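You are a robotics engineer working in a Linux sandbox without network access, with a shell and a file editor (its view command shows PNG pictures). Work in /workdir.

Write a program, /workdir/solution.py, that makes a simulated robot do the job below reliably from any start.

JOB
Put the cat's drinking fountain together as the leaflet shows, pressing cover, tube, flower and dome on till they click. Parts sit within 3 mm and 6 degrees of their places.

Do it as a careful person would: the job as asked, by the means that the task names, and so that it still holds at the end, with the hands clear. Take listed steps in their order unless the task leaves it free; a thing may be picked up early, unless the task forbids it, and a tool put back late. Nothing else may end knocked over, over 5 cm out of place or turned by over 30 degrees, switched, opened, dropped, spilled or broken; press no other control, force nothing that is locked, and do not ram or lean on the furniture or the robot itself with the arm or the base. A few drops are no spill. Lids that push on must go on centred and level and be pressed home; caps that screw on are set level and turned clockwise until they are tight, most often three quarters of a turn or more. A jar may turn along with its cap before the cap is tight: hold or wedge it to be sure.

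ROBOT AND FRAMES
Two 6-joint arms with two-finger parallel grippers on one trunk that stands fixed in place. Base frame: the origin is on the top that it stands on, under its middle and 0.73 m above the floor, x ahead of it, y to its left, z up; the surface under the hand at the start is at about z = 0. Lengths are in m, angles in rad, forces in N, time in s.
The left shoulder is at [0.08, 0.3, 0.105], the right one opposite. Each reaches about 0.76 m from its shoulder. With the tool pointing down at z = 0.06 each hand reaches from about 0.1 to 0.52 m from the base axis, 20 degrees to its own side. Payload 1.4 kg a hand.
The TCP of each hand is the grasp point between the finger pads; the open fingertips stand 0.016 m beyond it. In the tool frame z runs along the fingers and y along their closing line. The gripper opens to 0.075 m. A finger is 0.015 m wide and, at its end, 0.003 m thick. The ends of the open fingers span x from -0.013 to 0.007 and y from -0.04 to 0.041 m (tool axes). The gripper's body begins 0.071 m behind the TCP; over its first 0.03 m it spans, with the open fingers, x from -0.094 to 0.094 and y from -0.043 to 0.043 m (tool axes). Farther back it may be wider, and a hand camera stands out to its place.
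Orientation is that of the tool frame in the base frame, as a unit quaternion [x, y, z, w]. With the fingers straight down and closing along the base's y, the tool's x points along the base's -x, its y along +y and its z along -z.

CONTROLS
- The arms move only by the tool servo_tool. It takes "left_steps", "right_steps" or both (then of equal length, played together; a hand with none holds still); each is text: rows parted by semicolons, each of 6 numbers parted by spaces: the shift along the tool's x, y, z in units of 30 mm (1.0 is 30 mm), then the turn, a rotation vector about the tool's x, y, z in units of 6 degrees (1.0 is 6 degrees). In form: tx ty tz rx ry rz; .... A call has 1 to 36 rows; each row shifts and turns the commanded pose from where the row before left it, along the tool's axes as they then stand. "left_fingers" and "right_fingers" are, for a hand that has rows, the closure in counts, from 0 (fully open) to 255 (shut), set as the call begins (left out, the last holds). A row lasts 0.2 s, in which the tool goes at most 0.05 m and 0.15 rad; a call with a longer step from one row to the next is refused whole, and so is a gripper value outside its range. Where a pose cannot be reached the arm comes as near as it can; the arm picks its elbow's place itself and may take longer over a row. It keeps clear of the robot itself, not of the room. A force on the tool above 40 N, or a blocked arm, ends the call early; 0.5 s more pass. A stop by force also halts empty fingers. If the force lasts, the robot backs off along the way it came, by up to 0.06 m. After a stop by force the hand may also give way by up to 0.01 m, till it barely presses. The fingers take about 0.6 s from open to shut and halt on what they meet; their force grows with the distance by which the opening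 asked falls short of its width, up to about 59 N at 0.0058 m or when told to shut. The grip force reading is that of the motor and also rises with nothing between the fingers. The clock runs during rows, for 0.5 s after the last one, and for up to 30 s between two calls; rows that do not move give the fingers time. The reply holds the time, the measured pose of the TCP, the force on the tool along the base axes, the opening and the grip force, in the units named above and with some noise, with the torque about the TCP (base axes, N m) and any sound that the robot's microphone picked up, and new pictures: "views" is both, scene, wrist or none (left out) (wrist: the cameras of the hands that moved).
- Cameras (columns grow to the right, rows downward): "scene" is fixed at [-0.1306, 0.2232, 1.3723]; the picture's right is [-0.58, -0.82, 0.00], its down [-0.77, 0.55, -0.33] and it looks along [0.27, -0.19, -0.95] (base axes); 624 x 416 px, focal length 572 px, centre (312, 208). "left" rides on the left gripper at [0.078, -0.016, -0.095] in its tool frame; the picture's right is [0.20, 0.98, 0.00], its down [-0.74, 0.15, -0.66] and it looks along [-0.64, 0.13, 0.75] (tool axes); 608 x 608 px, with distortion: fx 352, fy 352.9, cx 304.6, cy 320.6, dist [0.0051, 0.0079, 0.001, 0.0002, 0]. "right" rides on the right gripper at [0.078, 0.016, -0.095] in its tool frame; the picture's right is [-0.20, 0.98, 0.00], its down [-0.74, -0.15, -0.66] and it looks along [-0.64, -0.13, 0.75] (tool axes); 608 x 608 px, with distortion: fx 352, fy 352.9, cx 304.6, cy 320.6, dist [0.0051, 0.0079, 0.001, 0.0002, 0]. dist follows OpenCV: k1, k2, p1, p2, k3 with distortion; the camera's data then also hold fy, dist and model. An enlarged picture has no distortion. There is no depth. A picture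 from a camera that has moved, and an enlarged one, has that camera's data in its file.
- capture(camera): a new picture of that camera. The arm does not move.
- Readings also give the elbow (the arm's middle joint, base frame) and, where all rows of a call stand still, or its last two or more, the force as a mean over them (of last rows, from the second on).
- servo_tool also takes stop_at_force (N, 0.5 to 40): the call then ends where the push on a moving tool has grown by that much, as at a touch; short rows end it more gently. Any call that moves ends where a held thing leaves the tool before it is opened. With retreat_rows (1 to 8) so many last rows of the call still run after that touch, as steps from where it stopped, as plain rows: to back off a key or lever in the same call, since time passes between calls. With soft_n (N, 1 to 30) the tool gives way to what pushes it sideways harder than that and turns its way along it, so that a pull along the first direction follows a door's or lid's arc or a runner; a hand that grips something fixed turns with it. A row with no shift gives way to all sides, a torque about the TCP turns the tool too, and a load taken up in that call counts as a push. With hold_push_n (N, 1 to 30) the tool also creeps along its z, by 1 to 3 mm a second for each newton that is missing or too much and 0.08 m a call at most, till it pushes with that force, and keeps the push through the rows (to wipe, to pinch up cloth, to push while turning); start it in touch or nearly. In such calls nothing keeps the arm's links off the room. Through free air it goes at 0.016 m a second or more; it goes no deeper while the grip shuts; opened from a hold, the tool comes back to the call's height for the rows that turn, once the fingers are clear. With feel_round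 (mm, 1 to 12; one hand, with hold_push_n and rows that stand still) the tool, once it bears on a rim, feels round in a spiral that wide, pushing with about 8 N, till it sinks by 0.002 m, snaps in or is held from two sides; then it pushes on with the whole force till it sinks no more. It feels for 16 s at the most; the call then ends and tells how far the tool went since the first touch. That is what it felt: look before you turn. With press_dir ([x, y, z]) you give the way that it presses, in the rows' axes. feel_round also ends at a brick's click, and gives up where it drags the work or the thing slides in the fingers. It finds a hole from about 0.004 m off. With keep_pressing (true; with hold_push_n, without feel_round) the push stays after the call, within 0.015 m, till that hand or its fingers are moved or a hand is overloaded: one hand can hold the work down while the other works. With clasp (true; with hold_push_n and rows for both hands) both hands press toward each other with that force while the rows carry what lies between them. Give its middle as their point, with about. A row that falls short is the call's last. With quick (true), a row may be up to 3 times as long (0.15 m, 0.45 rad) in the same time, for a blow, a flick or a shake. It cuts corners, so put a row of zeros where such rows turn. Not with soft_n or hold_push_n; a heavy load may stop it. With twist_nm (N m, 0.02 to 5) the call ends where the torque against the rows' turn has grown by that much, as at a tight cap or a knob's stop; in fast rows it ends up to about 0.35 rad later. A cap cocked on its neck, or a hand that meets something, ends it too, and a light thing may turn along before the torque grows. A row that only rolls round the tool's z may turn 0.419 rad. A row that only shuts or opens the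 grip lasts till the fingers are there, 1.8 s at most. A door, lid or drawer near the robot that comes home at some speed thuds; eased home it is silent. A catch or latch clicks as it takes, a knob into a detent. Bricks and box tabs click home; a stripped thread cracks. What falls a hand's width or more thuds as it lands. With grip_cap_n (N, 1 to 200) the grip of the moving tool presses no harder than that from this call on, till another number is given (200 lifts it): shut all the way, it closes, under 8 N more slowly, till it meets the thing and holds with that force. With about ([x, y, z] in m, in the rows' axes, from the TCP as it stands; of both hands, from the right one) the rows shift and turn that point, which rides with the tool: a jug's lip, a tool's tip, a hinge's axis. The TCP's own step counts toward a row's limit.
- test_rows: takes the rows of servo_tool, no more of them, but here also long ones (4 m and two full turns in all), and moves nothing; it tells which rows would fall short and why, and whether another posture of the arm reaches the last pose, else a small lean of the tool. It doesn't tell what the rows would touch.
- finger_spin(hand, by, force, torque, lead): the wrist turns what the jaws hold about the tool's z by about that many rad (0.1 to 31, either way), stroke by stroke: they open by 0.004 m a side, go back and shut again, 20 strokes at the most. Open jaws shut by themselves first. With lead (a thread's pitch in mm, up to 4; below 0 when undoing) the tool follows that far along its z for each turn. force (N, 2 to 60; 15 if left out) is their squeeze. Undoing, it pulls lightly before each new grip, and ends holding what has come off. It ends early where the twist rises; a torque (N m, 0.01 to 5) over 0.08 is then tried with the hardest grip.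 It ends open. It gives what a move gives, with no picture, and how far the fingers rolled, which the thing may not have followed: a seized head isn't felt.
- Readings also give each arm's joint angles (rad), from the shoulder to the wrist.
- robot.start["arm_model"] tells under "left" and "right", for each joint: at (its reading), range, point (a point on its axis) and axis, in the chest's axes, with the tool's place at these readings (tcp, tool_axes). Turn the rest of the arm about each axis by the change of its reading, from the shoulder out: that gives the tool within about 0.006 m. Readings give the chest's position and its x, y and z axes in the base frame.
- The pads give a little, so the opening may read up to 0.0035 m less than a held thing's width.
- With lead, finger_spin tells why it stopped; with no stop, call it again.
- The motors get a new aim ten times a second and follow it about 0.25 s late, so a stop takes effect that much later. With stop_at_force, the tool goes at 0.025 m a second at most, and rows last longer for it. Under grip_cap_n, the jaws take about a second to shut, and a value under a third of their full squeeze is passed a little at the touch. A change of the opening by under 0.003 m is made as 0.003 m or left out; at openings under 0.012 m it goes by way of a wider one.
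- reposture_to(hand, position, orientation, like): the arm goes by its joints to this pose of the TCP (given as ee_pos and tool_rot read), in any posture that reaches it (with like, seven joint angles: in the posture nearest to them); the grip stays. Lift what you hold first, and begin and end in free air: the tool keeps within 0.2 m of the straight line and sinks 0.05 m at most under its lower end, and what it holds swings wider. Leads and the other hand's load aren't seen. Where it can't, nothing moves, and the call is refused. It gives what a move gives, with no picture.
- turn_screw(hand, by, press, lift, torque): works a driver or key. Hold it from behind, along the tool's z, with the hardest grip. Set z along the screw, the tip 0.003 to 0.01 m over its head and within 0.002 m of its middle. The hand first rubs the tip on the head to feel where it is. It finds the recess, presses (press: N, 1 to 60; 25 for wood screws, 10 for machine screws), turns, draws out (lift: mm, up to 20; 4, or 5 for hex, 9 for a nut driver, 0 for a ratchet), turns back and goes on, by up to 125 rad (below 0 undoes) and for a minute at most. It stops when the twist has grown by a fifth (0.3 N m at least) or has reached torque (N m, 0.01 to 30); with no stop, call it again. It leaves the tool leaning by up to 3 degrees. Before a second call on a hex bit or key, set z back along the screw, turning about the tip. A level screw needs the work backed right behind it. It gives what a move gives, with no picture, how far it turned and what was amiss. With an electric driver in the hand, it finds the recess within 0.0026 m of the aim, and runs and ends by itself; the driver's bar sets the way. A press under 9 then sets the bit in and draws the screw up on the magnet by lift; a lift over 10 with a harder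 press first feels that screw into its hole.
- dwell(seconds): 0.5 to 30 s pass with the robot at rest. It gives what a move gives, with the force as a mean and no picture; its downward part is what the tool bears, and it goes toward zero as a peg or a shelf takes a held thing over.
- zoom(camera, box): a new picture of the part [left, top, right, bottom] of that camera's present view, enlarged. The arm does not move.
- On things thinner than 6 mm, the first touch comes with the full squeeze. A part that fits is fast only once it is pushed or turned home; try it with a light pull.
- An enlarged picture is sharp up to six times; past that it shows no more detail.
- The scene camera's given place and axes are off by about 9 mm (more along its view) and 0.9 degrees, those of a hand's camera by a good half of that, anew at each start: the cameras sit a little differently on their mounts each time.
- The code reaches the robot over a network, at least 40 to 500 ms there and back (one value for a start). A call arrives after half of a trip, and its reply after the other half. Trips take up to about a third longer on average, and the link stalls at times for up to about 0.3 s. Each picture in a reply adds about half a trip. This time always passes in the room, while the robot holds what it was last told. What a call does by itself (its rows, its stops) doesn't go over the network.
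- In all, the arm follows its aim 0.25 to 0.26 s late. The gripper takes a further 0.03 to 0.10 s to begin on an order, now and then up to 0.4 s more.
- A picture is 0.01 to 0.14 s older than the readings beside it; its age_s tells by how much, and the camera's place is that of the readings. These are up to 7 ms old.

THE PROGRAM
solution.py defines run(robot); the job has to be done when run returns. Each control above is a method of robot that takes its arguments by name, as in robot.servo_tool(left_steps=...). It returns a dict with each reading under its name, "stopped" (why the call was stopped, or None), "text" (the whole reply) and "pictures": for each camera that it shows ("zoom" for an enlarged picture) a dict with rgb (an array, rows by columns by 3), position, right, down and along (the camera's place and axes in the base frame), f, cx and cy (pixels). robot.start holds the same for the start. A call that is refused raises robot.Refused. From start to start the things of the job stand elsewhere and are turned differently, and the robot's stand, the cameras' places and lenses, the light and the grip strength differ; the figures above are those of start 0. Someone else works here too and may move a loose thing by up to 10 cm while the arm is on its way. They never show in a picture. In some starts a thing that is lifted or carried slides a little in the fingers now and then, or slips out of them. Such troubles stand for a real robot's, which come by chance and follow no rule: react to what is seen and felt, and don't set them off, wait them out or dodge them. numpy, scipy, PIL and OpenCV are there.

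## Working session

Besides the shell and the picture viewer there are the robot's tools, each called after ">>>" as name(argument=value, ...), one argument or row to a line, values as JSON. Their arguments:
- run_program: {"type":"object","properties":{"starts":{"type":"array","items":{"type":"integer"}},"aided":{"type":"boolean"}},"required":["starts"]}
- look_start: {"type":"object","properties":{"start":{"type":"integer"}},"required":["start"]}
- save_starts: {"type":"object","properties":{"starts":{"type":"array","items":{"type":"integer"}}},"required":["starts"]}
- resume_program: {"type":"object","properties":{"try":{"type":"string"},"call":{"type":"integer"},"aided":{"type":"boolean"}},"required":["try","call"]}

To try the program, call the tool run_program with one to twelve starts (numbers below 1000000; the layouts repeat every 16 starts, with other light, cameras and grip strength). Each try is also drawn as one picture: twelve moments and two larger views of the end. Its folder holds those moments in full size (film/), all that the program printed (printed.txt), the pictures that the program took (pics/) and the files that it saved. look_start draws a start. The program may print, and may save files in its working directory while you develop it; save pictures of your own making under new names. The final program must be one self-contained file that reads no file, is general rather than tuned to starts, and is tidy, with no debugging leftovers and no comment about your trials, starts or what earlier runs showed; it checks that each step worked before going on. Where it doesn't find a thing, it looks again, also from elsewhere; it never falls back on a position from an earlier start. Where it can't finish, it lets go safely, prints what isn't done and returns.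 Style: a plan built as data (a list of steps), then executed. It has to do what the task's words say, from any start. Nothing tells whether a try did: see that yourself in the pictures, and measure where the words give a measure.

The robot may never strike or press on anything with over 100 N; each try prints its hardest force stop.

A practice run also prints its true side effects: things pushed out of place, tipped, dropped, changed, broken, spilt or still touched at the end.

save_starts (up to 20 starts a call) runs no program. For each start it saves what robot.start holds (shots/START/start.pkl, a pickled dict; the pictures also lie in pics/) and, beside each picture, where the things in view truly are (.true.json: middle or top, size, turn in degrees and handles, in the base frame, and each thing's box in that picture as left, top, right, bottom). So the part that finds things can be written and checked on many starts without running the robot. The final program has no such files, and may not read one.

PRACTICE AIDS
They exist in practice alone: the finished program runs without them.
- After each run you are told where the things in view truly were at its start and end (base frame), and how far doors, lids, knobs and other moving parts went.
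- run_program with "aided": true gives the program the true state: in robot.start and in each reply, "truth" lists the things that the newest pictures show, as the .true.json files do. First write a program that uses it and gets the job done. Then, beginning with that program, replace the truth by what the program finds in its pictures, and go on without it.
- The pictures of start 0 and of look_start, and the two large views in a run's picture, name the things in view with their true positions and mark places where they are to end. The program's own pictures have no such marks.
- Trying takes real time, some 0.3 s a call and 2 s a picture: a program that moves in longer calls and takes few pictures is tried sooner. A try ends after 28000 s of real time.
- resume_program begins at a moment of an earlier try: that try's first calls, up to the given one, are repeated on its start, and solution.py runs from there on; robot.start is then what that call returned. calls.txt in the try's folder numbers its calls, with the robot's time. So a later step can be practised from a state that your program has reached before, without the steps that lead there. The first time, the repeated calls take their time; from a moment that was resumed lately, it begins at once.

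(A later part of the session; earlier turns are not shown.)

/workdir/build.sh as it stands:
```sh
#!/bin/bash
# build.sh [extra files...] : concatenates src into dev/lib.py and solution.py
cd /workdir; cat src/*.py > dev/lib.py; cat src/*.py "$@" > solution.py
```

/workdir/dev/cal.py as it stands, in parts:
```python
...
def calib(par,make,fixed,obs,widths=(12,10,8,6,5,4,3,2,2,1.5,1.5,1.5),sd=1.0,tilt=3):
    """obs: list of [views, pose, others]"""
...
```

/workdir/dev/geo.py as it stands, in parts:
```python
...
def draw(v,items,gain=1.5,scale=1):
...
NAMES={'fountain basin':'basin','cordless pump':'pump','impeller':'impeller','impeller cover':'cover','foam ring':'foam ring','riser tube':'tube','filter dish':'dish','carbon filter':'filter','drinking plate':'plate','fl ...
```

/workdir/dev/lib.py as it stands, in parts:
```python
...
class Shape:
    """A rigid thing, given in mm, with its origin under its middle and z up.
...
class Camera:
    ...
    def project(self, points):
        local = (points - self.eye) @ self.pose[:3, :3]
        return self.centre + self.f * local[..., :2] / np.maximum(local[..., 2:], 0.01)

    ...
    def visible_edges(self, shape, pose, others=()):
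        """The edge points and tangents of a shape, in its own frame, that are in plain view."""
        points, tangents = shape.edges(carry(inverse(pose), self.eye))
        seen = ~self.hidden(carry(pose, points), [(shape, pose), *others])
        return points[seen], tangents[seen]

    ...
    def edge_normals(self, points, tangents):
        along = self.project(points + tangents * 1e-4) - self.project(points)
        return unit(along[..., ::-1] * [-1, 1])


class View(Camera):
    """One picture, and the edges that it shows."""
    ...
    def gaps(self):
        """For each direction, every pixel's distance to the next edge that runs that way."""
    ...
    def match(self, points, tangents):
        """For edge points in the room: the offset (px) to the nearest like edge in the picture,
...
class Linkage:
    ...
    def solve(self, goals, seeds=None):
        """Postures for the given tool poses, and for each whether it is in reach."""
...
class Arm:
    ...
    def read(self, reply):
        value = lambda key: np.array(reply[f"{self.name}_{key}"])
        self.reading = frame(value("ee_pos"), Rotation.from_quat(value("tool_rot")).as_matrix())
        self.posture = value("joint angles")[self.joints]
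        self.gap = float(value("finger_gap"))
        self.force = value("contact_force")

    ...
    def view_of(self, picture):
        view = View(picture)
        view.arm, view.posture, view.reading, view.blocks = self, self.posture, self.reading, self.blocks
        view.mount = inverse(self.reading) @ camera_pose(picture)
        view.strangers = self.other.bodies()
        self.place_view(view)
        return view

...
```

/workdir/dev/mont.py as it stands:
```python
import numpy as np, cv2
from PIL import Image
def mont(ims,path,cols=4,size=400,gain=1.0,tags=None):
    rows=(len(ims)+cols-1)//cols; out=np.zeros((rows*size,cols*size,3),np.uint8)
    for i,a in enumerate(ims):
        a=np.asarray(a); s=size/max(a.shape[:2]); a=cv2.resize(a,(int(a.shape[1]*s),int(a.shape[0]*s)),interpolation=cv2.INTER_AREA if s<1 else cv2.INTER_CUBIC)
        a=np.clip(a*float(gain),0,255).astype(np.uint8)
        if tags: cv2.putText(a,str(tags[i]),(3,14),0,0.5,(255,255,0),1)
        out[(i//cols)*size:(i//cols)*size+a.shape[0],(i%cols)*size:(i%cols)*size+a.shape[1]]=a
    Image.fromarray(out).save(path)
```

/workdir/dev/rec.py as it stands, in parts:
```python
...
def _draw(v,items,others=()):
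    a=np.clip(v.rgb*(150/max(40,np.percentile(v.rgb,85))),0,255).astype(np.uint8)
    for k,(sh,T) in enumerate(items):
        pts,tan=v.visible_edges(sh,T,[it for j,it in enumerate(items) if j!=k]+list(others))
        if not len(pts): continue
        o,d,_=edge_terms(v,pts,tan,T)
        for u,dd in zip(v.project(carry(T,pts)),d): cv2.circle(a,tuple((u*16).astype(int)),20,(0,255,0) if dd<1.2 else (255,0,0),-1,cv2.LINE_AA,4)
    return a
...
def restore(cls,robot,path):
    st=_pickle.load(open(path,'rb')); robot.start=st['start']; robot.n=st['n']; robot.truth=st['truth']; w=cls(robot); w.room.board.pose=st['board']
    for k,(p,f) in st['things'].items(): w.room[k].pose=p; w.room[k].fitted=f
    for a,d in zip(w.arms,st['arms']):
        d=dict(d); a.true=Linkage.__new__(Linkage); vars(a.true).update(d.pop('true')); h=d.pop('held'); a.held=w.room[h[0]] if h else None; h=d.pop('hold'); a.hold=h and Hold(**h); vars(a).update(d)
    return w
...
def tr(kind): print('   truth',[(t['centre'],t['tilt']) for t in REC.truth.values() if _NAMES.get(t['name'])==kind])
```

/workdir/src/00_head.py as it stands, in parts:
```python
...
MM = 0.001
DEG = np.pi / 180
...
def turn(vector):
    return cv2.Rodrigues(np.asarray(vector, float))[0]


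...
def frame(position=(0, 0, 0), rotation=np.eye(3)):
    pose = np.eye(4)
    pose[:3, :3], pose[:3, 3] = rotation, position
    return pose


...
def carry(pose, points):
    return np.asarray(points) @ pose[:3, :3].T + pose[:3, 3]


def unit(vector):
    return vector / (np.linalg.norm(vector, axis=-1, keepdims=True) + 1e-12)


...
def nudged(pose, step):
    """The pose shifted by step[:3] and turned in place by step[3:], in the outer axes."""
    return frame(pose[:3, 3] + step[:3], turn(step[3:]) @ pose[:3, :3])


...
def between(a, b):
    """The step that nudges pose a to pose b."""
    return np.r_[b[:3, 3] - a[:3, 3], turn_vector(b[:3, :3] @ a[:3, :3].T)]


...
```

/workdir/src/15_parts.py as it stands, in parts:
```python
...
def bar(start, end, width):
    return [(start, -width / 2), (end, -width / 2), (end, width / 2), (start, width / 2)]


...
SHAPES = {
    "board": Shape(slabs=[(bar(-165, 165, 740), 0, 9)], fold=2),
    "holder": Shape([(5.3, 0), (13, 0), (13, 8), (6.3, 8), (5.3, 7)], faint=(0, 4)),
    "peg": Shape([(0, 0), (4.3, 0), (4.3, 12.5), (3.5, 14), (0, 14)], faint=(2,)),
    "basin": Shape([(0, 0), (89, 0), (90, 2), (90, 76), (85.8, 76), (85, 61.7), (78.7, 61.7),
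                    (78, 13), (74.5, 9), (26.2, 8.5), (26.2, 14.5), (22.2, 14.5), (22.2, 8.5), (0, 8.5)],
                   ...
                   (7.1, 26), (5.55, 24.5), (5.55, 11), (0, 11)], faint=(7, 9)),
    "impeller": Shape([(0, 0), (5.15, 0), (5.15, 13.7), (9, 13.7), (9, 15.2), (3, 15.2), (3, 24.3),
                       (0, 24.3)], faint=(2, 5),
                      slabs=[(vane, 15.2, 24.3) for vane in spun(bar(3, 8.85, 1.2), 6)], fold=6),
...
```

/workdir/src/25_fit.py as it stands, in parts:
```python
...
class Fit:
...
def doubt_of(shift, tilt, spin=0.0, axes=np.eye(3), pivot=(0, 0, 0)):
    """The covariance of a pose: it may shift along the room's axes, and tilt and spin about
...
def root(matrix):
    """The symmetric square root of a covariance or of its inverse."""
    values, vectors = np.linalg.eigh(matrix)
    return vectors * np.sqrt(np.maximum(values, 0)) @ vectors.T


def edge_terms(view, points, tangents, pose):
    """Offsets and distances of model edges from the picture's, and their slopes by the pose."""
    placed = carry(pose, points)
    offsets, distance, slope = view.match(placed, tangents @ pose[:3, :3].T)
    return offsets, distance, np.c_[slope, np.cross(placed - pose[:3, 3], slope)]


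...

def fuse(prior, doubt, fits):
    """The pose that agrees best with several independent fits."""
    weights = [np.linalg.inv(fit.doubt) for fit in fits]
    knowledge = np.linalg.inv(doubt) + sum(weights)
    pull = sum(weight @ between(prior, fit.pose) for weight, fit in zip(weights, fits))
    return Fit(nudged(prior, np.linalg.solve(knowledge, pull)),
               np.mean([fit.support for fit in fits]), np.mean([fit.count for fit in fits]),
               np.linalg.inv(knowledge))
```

View /workdir/pics/a.png

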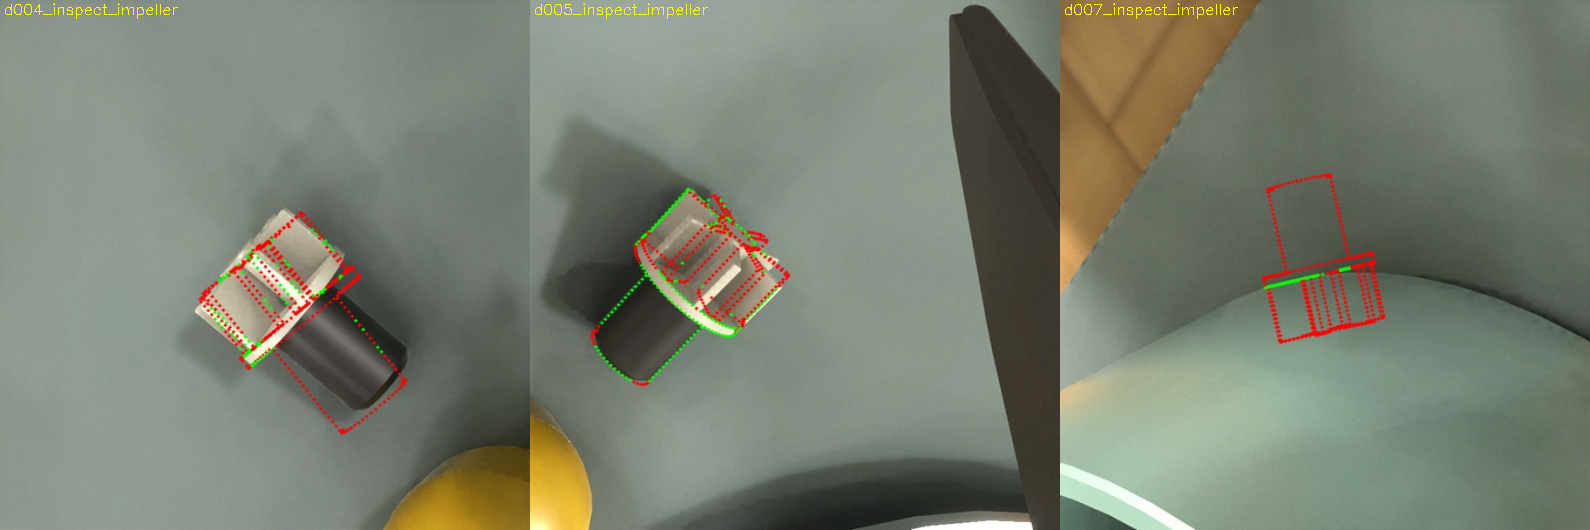

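```bash
cd /workdir; cat dev/cal.py; cat > dev/lg.py <<'EOF'
from geo import *
import glob,sys,os
np.set_printoptions(precision=2,suppress=True,linewidth=170)
U=np.array([MM,MM,MM,DEG,DEG,DEG])
exec(open('/workdir/dev/rec.py').read())
class Dummy: pass
def load(run,cp=None):
    """worker, and list of (call, view maker, truth) for all pictures of a run"""
    d=glob.glob(f'/workdir/runs/{run}')[0]; log=pickle.load(open(d+'/log.pkl','rb'))
    cp=glob.glob(f'/workdir/runs/{cp}')[0] if cp else d+'/cp_survey.pkl'
    w=restore(Builder,Dummy(),cp); n0=pickle.load(open(cp,'rb'))['n'] if not cp.startswith(d) else 0
    for a in w.arms: a.held=None
    out={}; tr=dict(pickle.load(open(cp,'rb'))['truth']); last=None
    for i,(name,kw,r) in enumerate(log):
        for t in r.get('truth') or []: tr[t['name'],t['centre'][1]>0 if t['name']=='carbon filter' else 0]=t
        if 'left_ee_pos' in r and name!='start': last=r
        if name in('zoom','capture') and last is not None:
            def mk(r=r,kw=kw,last=last):
                for a in w.arms: a.read(last)
                a=w.arms[kw['camera']=='right']; return a.view_of(list(r['pictures'].values())[0])
            out[i+n0]=(mk,dict(tr))
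    return w,out
def tru(tr,kind): return [t for t in tr.values() if NAMES.get(t['name'])==kind][0]
EOF
```

```text
from geo import *
np.set_printoptions(precision=2,suppress=True,linewidth=170)
def calib(par,make,fixed,obs,widths=(12,10,8,6,5,4,3,2,2,1.5,1.5,1.5),sd=1.0,tilt=3):
    """obs: list of [views, pose, others]"""
    par=dict(par); names=[k for k in par if k not in fixed]; p0=dict(par); priors=[o[1].copy() for o in obs]
    for w in widths:
        sh=make(par); alts=[make({**par,k:par[k]+1e-4}) for k in names]
        n=6*len(obs)+len(names); H=np.zeros((n,n)); b=np.zeros(n); sup=[]
        for i,o in enumerate(obs):
            T=o[1]; B=np.linalg.inv(doubt_of(0.01,tilt*DEG,(10 if sh.fold else 0)*DEG,T[:3,:3])); ii=np.arange(6*i,6*i+6); H[np.ix_(ii,ii)]+=B; b[ii]+=B@between(T,priors[i])
            for v in o[0]:
                eye=carry(inverse(T),v.eye); P_,Tn=sh.edges(eye); ok=~v.hidden(carry(T,P_),[(sh,T)]+list(o[2]))
                off,d,sl=edge_terms(v,P_[ok],Tn[ok],T); JV=[]
                for a in alts:
                    Q=a.edges(eye)[0]
                    JV.append(np.sum(sl[:,:3]*((Q-P_)[ok]@T[:3,:3].T),1)/1e-4 if len(Q)==len(P_) else 0*off)
                Jm=np.c_[sl,np.array(JV).T]; idx=np.r_[ii,np.arange(n-len(names),n)]; ww=w*min(1,max(0.4,v.f/1000)) if w>3 else w
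                wt=np.maximum(1-(d/ww)**2,0)**2/(0.3*ww)**2*0.3
                H[np.ix_(idx,idx)]+=Jm.T@(Jm*wt[:,None]); b[idx]+=Jm.T@(wt*off); sup.append(np.mean(np.exp(-.5*d**2)))
        idx=np.arange(n-len(names),n); H[idx,idx]+=1/sd**2; b[idx]+=np.array([p0[k]-par[k] for k in names])/sd**2
        x=np.linalg.solve(H,b); C=np.linalg.inv(H)
        for k,dx in zip(names,x[idx]): par[k]+=dx
        for i,o in enumerate(obs): o[1]=nudged(o[1],x[6*i:6*i+6])
    print('  ',', '.join('%s=%.2f(%.2f)'%(k,par[k],np.sqrt(C[j,j])) for k,j in zip(names,idx)),np.round(sup,2))
    return par
from scipy.ndimage import maximum_filter
def votes(obs,rr,zz,tol=0.7,n=72):
    a=np.linspace(0,2*np.pi,n,endpoint=False); R,Zz=np.meshgrid(rr,zz); tot=[]
    for o in obs:
        T=o[1]
        for v in o[0]:
            P_=np.concatenate([R[...,None,None]*polar(1,a),np.broadcast_to(Zz[...,None,None],R.shape+(n,1))],-1).reshape(-1,3)*MM
            Tn=np.tile(np.c_[polar(1,a+np.pi/2),0*a],(R.size,1))
            off,d,_=v.match(carry(T,P_),Tn@T[:3,:3].T); tot.append(np.exp(-.5*(d/tol)**2).reshape(R.shape+(n,)).mean(-1))
    return np.array(tot)
def peaks(obs,rr,zz,top=12,**kw):
    V=votes(obs,rr,zz,**kw); S=V.mean(0); k=np.argwhere((S==maximum_filter(S,5))); k=k[np.argsort(-S[k[:,0],k[:,1]])][:top]
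    print('   ',' '.join('(%.1f,%.1f:%.2f)'%(rr[j],zz[i],S[i,j]) for i,j in k)); return S
```

```bash
cd /workdir; python - <<'EOF'
s=open('src/25_fit.py').read()
a=s.index('def edge_terms('); b=s.index('def fuse(')
s=s[:a]+'''def grain(view, pose):
    """How many pixels a model's edge may be off: one, or more where the picture is very fine."""
    return max(1.0, 0.13 * MM * view.f / np.linalg.norm(pose[:3, 3] - view.eye))


def edge_terms(view, points, tangents, pose):
    """Offsets and distances of model edges from the picture's, in grains; their slopes by the
    pose; and how much each point counts, which is less where its edge is seen end on."""
    placed, tangents = carry(pose, points), tangents @ pose[:3, :3].T
    offsets, distance, slope = (term / grain(view, pose) for term in view.match(placed, tangents))
    counts = 1 - np.sum(tangents * unit(placed - view.eye), 1) ** 2
    return offsets, distance, np.c_[slope, np.cross(placed - pose[:3, 3], slope)], counts


def refine(views, shape, pose, prior, doubt, others=(), reach=5.0):
    """Pulls the model's edges onto the nearest edges of the pictures."""
    belief = np.linalg.inv(doubt)
    for k, width in enumerate(np.r_[np.geomspace(reach, 1.5, 7), 1.5, 1.5]):
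        if k % 4 == 0:
            edges = [view.visible_edges(shape, pose, others) for view in views]
            if sum(len(points) for points, _ in edges) < 12:
                return Fit(pose, 0.0, 0, doubt)
        terms = [edge_terms(view, *seen, pose) for view, seen in zip(views, edges) if len(seen[0])]
        offsets, distance, slope, counts = map(np.concatenate, zip(*terms))
        weights = counts * np.maximum(1 - (distance / width) ** 2, 0) ** 2
        weights *= min(1, 60 / (weights.sum() + 1)) / (0.3 * width) ** 2
        knowledge = belief + slope.T @ (slope * weights[:, None])
        pull = slope.T @ (weights * offsets) + belief @ between(pose, prior)
        pose = nudged(pose, np.linalg.solve(knowledge, pull))
    support = np.sum(counts * np.exp(-0.5 * distance ** 2)) / (counts.sum() + 5)
    return Fit(pose, float(support), counts.sum(), np.linalg.inv(knowledge))


def search(view, shape, prior, doubt, others=(), keep=4, draws=1200):
    """Likely poses within the doubt round the prior, found by a swarm of trial poses."""
    random = np.random.default_rng(0)
    points, tangents = view.visible_edges(shape, prior, others)
    if len(points) < 12:
        return []
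    _, _, slope, counts = edge_terms(view, points, tangents, prior)
    chosen = np.argsort(random.exponential(size=len(counts)) / (counts + 1e-6))[:130]
    points, tangents, slope = points[chosen], tangents[chosen], slope[chosen]
    sensitivity, belief = slope.T @ slope / len(points), np.linalg.inv(doubt)
    normals = view.edge_normals(carry(prior, points), tangents @ prior[:3, :3].T)
    bins = np.round(np.arctan2(normals[:, 1], normals[:, 0]) / np.pi * View.BINS).astype(int) % View.BINS
    arms, pixel = points @ prior[:3, :3].T, grain(view, prior)
    steps = random.standard_normal((draws, 6)) @ root(doubt)
    widest = np.clip(np.sqrt(np.trace(sensitivity @ doubt)) / 3, 2.5, 14)
    for width in np.geomspace(widest, 1.8, 5):
        turns = Rotation.from_rotvec(steps[:, 3:]).as_matrix()
        pixels = view.project(arms @ turns.transpose(0, 2, 1) + (prior[:3, 3] + steps[:, :3])[:, None])
        columns, rows = np.moveaxis(np.clip(pixels + 0.5, 0, view.size - 1).astype(int), -1, 0)
        scores = np.mean(np.exp(-0.5 * (view.gaps[bins, rows, columns] / width / pixel) ** 2), 1)
        scores -= 0.004 * np.sum(steps @ belief * steps, 1)
        best = steps[np.argsort(-scores)[:draws // 12]]
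        jitter = root(np.linalg.inv(sensitivity / (0.4 * width) ** 2 + 4 * belief))
        steps = np.repeat(best, 12, 0)
        steps = np.vstack([best, steps + random.standard_normal(steps.shape) @ jitter])
    found = []
    for step in best:
        if all((step - other) @ sensitivity @ (step - other) > 2.5 ** 2 for other in found):
            found.append(step)
    return [nudged(prior, step) for step in found[:keep]]


def locate(views, shape, prior, doubt, others=(), keep=4):
    """The best fit of a shape within the doubt round the prior; the first view leads."""
    starts = search(views[0], shape, prior, doubt, others, keep) or [prior]
    fits = [refine(views, shape, start, prior, doubt, others) for start in starts]
    belief = np.linalg.inv(doubt)

    def merit(fit):
        step = between(prior, fit.pose)
        return fit.support - 0.004 * step @ belief @ step
    return max(fits, key=merit)


'''+s[b:]
open('src/25_fit.py','w').write(s)
s=open('src/15_parts.py').read()
s=s.replace("Shape([(0, 0), (5.15, 0), (5.15, 13.7)","Shape([(0, 0), (4.3, 0), (5.15, 0.9), (5.15, 13.7)").replace("faint=(2, 5),","faint=(2, 3, 6),")
open('src/15_parts.py','w').write(s)
for f in 'dev/geo.py','dev/rec.py','dev/cal.py':
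    s=open(f).read().replace("o,d,_=edge_terms","o,d,_,_=edge_terms").replace("off,d,sl=edge_terms","off,d,sl,_=edge_terms"); open(f,'w').write(s)
EOF
./build.sh; cd dev; cat > t24.py <<'EOF'
from lg import *
from cal import *
w,L=load('014_*','013_start1/cp_pump.pkl'); ks=[180,183,248,251]; V=[L[k][0]() for k in ks]; t=tru(L[251][1],'impeller'); print(t)
sh=SHAPES['impeller']; obs=[]; ims=[]
for v in V:
    best=None; t0=time.time()
    for h in range(0,360,30):
      for sp in (0,20,40):
        R=turn(h*DEG*Z)@turn(75*DEG*Y)@turn(sp*DEG*Z); P=frame(t['centre']-R[:,2]*.012,R)
        f=locate([v],sh,P,doubt_of(.002,8*DEG,8*DEG,R,Z*.012),keep=2)
        if best is None or f.support>best[0].support: best=f,h,sp
    print(best[0].support,best[1:],time.time()-t0); obs.append([[v],best[0].pose,[]])
w3,L3=load('013_*','012_start1/cp_held.pkl'); v=L3[153][0](); t=tru(L3[153][1],'impeller')
f=max((locate([v],sh,frame(t['centre']-Z*.012,turn(sp*DEG*Z)),doubt_of(.002,2*DEG,8*DEG)) for sp in range(0,60,15)),key=lambda f:f.support); print(f.support); obs.append([[v],f.pose,[]])
mk=lambda p:Shape([(0,0),(p['rc'],0),(p['rm'],p['hc']),(p['rm'],p['h1']),(p['R'],p['h1']),(p['R'],p['h2']),(p['rh'],p['h2']),(p['rh'],p['H']),(0,p['H'])],faint=(2,3,6),slabs=[(bar(p['rh'],p['Rv'],p['w'],k*np.pi/3),p['h2'],p['Hv']) for k in range(6)],fold=6)
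par=calib(dict(rc=4.3,hc=.9,rm=5.15,h1=13.7,h2=15.2,R=9,H=24.3,Hv=24.3,rh=3,w=1.2,Rv=8.85),mk,['R'],obs,widths=(4,3,3,2,2,1.5,1.5))
for o in obs:
    v=o[0][0]; c=v.project(carry(o[1],Z*.012)).astype(int); ims.append(draw(v,[(mk(par),o[1])],1.1)[max(c[1]-150,0):c[1]+150,max(c[0]-150,0):c[0]+150])
mont(ims,'../pics/a.png',cols=5,size=320)
EOF
python t24.py
```

```text
{'name': 'impeller', 'centre': [0.267, -0.18, 0.017], 'size': [0.018, 0.018, 0.024], 'yaw': 23.0, 'tilt': 75, 'foot_top_z': [0.004, 0.031]}
0.5523652858985324 (90, 0) 3.4831278324127197
0.5484185855441528 (90, 0) 3.332951784133911
0.5384584882263759 (120, 0) 3.5327048301696777
0.4861055376354675 (120, 40) 3.4413604736328125
0.5760328770119482
   rc=4.06(0.10), hc=0.90(1.00), rm=5.16(0.01), h1=13.91(0.05), h2=15.41(0.05), H=24.40(0.07), Hv=24.37(0.06), rh=2.95(0.01), w=1.26(0.01), Rv=8.90(0.02) [0.45 0.53 0.55 0.48 0.6 ]
```

View /workdir/pics/a.png

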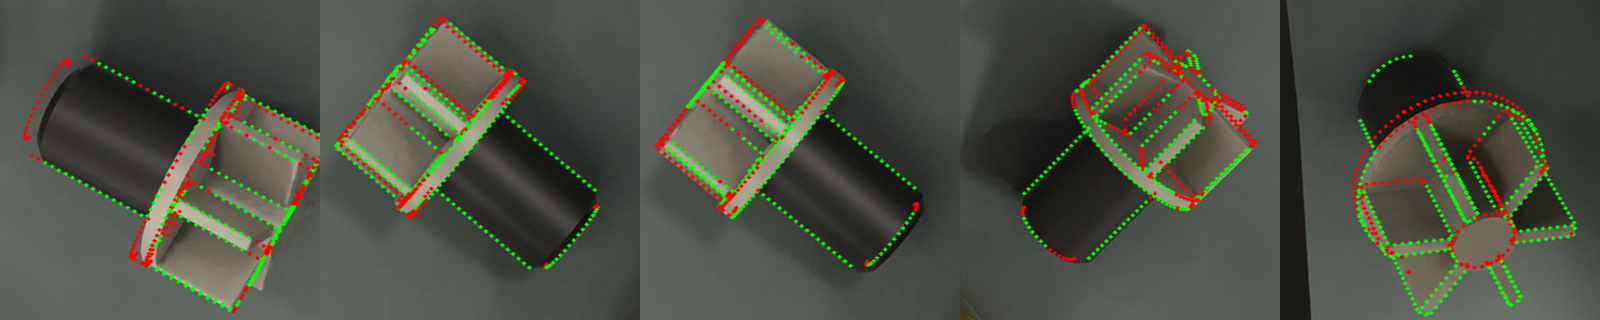

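```bash
cd /workdir && wc -l src/*.py dev/*.py && cat src/00_head.py src/10_shape.py
```

```text
    81 src/00_head.py
   150 src/10_shape.py
    48 src/15_parts.py
   138 src/20_view.py
   117 src/25_fit.py
   336 src/30_arm.py
   185 src/40_find.py
   164 src/45_room.py
   110 src/50_space.py
   170 src/55_scout.py
   166 src/60_handle.py
   157 src/70_build.py
    15 dev/base.py
    38 dev/cal.py
    32 dev/exp.py
    49 dev/geo.py
    29 dev/kin.py
    23 dev/lg.py
  1822 dev/lib.py
    10 dev/mont.py
    60 dev/rec.py
    37 dev/rep.py
     8 dev/show.py
    20 dev/t1.py
    37 dev/t10.py
    38 dev/t11.py
    24 dev/t11b.py
     8 dev/t12.py
     9 dev/t13.py
    21 dev/t14.py
    31 dev/t15.py
    14 dev/t16.py
    13 dev/t17.py
    34 dev/t18.py
     6 dev/t19.py
    13 dev/t2.py
    11 dev/t20.py
     8 dev/t21.py
    18 dev/t22.py
    11 dev/t23.py
    19 dev/t24.py
    13 dev/t3.py
    55 dev/t4.py
    13 dev/t5.py
    16 dev/t6.py
     8 dev/t7.py
    17 dev/t8.py
    36 dev/t9.py
    21 dev/x1.py
    12 dev/x2.py
    17 dev/x3.py
  4488 total
"""Puts the cat's drinking fountain together, part by part, as its leaflet shows.

The parts are found and measured in the hand cameras' pictures by fitting edge models
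to them. Each part is picked up, measured again in the fingers, lined up over its seat,
set or pressed down and then checked. Lengths are in metres unless marked as mm.
"""
from contextlib import suppress
from dataclasses import dataclass, replace
from functools import cached_property, lru_cache

import cv2
import numpy as np
from scipy.ndimage import median_filter
from scipy.optimize import least_squares
from scipy.sparse.csgraph import dijkstra
from scipy.spatial import ConvexHull, cKDTree
from scipy.spatial.transform import Rotation

MM = 0.001
DEG = np.pi / 180
X, Y, Z = np.eye(3)


# ---------------------------------------------------------------- poses

def turn(vector):
    return cv2.Rodrigues(np.asarray(vector, float))[0]


def turn_vector(rotation):
    return Rotation.from_matrix(rotation).as_rotvec()


def frame(position=(0, 0, 0), rotation=np.eye(3)):
    pose = np.eye(4)
    pose[:3, :3], pose[:3, 3] = rotation, position
    return pose


def inverse(pose):
    return frame(-pose[:3, :3].T @ pose[:3, 3], pose[:3, :3].T)


def carry(pose, points):
    return np.asarray(points) @ pose[:3, :3].T + pose[:3, 3]


def unit(vector):
    return vector / (np.linalg.norm(vector, axis=-1, keepdims=True) + 1e-12)


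def angle(a, b):
    return np.arctan2(np.linalg.norm(np.cross(a, b)), np.dot(a, b))


def swing(a, b):
    """The shortest rotation that takes direction a to direction b."""
    return turn(unit(np.cross(a, b)) * angle(a, b))


def nudged(pose, step):
    """The pose shifted by step[:3] and turned in place by step[3:], in the outer axes."""
    return frame(pose[:3, 3] + step[:3], turn(step[3:]) @ pose[:3, :3])


def shifted(pose, shift):
    return frame(pose[:3, 3] + shift, pose[:3, :3])


def between(a, b):
    """The step that nudges pose a to pose b."""
    return np.r_[b[:3, 3] - a[:3, 3], turn_vector(b[:3, :3] @ a[:3, :3].T)]


def blend(a, b, share):
    return nudged(a, between(a, b) * share)


def polar(radius, angles):
    return np.stack([radius * np.cos(angles), radius * np.sin(angles)], -1)


# ---------------------------------------------------------------- shapes of things

def along(line, spacing):
    """Evenly spaced points of a chain of straight pieces, each followed by its tangent."""
    pieces = np.diff(line, axis=0)
    ends = np.r_[0, np.cumsum(np.linalg.norm(pieces, axis=1))]
    count = max(2, int(ends[-1] / spacing))
    at = (np.arange(count) + 0.5) / count * ends[-1]
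    piece = np.searchsorted(ends, at) - 1
    tangents = unit(pieces)[piece]
    return np.c_[line[piece] + tangents * (at - ends[piece])[:, None], tangents]


def around(radius, z, spacing):
    """Evenly spaced points of a level circle, each followed by its tangent."""
    a = np.linspace(0, 2 * np.pi, max(24, int(2 * np.pi * radius / spacing)), endpoint=False)
    return np.c_[polar(radius, a), 0 * a + z, polar(1, a + np.pi / 2), 0 * a]


class Raster:
    """A filled polygon (mm), a little shrunk, for quick inside tests."""
    CELL = 0.2

    def __init__(self, polygon):
        self.low = polygon.min(0) - 1
        size = ((polygon.max(0) + 1 - self.low) / self.CELL).astype(int) + 1
        cells = np.zeros(size[::-1], np.uint8)
        cv2.fillPoly(cells, [np.round((polygon - self.low) / self.CELL).astype(np.int32)], 1)
        self.cells = cv2.erode(cells, np.ones((5, 5), np.uint8)).astype(bool)

    def holds(self, a, b):
        column = np.clip((a - self.low[0]) / self.CELL + 0.5, 0, self.cells.shape[1] - 1)
        row = np.clip((b - self.low[1]) / self.CELL + 0.5, 0, self.cells.shape[0] - 1)
        return self.cells[row.astype(int), column.astype(int)]


class Shape:
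    """A rigid thing, given in mm, with its origin under its middle and z up.

    profile: closed outline (radius, z) of the turned body; faint: the indices of its corners
    that show no edge; slabs: upright prisms (polygon, bottom, top); marks: further lines;
    fold: how often the shape repeats in a full turn (0: it is round).
    """

    def __init__(self, profile=(), faint=(), slabs=(), marks=(), fold=0, either_end=False):
        self.fold = fold
        self.profile = np.array(profile, float).reshape(-1, 2)
        self.rings = [p for i, p in enumerate(self.profile) if p[0] > 0 and i not in faint]
        self.body = None
        if len(self.profile):
            self.body = Raster(np.where(self.profile == 0, [-1, 0], self.profile))
        self.slabs = [(Raster(np.array(p, float)), low, top) for p, low, top in slabs]
        self.lines = [np.array(mark, float) for mark in marks]
        for polygon, low, top in slabs:
            loop = np.vstack([polygon, polygon[:1]])
            self.lines += [np.c_[loop, np.full(len(loop), z)] for z in (low, top)]
            sides = unit(np.diff(loop, axis=0))
            sharp = np.sum(sides * np.roll(sides, 1, 0), 1) < 0.5
            self.lines += [np.array([[*p, low], [*p, top]]) for p in loop[:-1][sharp]]
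        corners = [around(r, z, 100)[:, :3] for r, z in self.profile] + self.lines
        self.corners = np.vstack(corners) * MM
        self.radius = np.linalg.norm(self.corners[:, :2], axis=1).max()
        self.height = self.corners[:, 2].max()
        self.flips = [np.eye(4)] + [frame(self.height * Z, turn(np.pi * X))] * either_end
        self.spacing = np.clip(self.radius / MM / 22, 0.7, 6)
        self.fixed_edges = np.vstack([along(line, self.spacing) for line in self.lines]
                                     + [around(r, z, self.spacing) for r, z in self.rings])
        self.skin = self._skin(min(3.0, 2 * self.spacing)) * MM

    def _skin(self, spacing):
        """Points all over its surface."""
        points = [self.fixed_edges[:, :3]]
        if self.body:
            outline = along(np.vstack([self.profile, self.profile[:1]]), spacing)
            points += [around(r, z, spacing)[:, :3] for r, z in outline[:, :2]]
        for raster, low, top in self.slabs:
            cells = np.argwhere(raster.cells[::15, ::15])[:, ::-1] * 15 * raster.CELL + raster.low
            points += [np.c_[cells, np.full(len(cells), z)] for z in (low, top)]
        return np.vstack(points)

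    def edges(self, eye):
        """Points and tangents of all edges and of the outlines as seen from eye."""
        eye = eye / MM
        edges = [self.fixed_edges]
        for (r0, z0), (r1, z1) in zip(self.profile, np.roll(self.profile, -1, 0)):
            if z1 - z0 < 1.4 or r0 == 0:
                continue
            cosine = (r0 + (r1 - r0) / (z1 - z0) * (eye[2] - z0)) / (np.hypot(*eye[:2]) + 1e-9)
            if abs(cosine) < 1:
                for a in np.arctan2(eye[1], eye[0]) + np.arccos(cosine) * np.array([-1, 1]):
                    side = np.array([[*polar(r0, a), z0], [*polar(r1, a), z1]])
                    edges.append(along(side, self.spacing))
        edges = np.vstack(edges)
        return edges[:, :3] * MM, edges[:, 3:]

    def holds(self, points):
        x, y, z = np.moveaxis(points / MM, -1, 0)
        inside = self.body.holds(np.hypot(x, y), z) if self.body else np.zeros(x.shape, bool)
        for raster, low, top in self.slabs:
            level = (z > low + 0.2) & (z < top - 0.2)
            inside[level] |= raster.holds(x[level], y[level])
        return inside

    def hides(self, points, eye):
        """Which of the points lie behind this shape as seen from eye (all in its own frame)."""
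        rays = eye - points
        with np.errstate(divide="ignore", invalid="ignore"):
            a = (self.corners.min(0) - points) / rays
            b = (self.corners.max(0) - points) / rays
        first = np.clip(np.nanmax(np.minimum(a, b), 1), 0, 1)
        last = np.clip(np.nanmin(np.maximum(a, b), 1), 0, 1)
        near = last > first
        shares = first[near, None] + (last - first)[near, None] * np.linspace(0, 1, 64)
        hidden = np.zeros(len(points), bool)
        hidden[near] = self.holds(points[near, None] + shares[..., None] * rays[near, None]).any(1)
        return hidden



class Block:
    """A convex body, given by its corners in mm."""

    def __init__(self, corners):
        self.hull = ConvexHull(np.array(corners) * MM)
        self.faces = np.unique(self.hull.equations.round(6), axis=0)

    def distance(self, points):
        return (points @ self.faces[:, :3].T + self.faces[:, 3]).max(-1)

    def skin(self, spacing):
        """Points all over its surface."""
        points = []
        for corners in self.hull.points[self.hull.simplices]:
            n = int(np.ptp(corners, axis=0).max() / spacing) + 1
            shares = np.array([(i, j, n - i - j) for i in range(n + 1) for j in range(n + 1 - i)])
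            points.append(shares @ corners / n)
        points = np.vstack([self.hull.points, *points])
        return points[np.unique(np.round(points / spacing), axis=0, return_index=True)[1]]

    def hides(self, points, eye):
        outside = points @ self.faces[:, :3].T + self.faces[:, 3]
        change = (eye - points) @ self.faces[:, :3].T
        shares = -outside / np.where(np.abs(change) < 1e-12, 1e-12, change)
        first = np.where(change < 0, shares, 0).max(1, initial=0)
        return first < np.where(change >= 0, shares, 1).min(1, initial=1)


def box(xs, ys, zs):
    return Block([(x, y, z) for x in xs for y in ys for z in zs])
```

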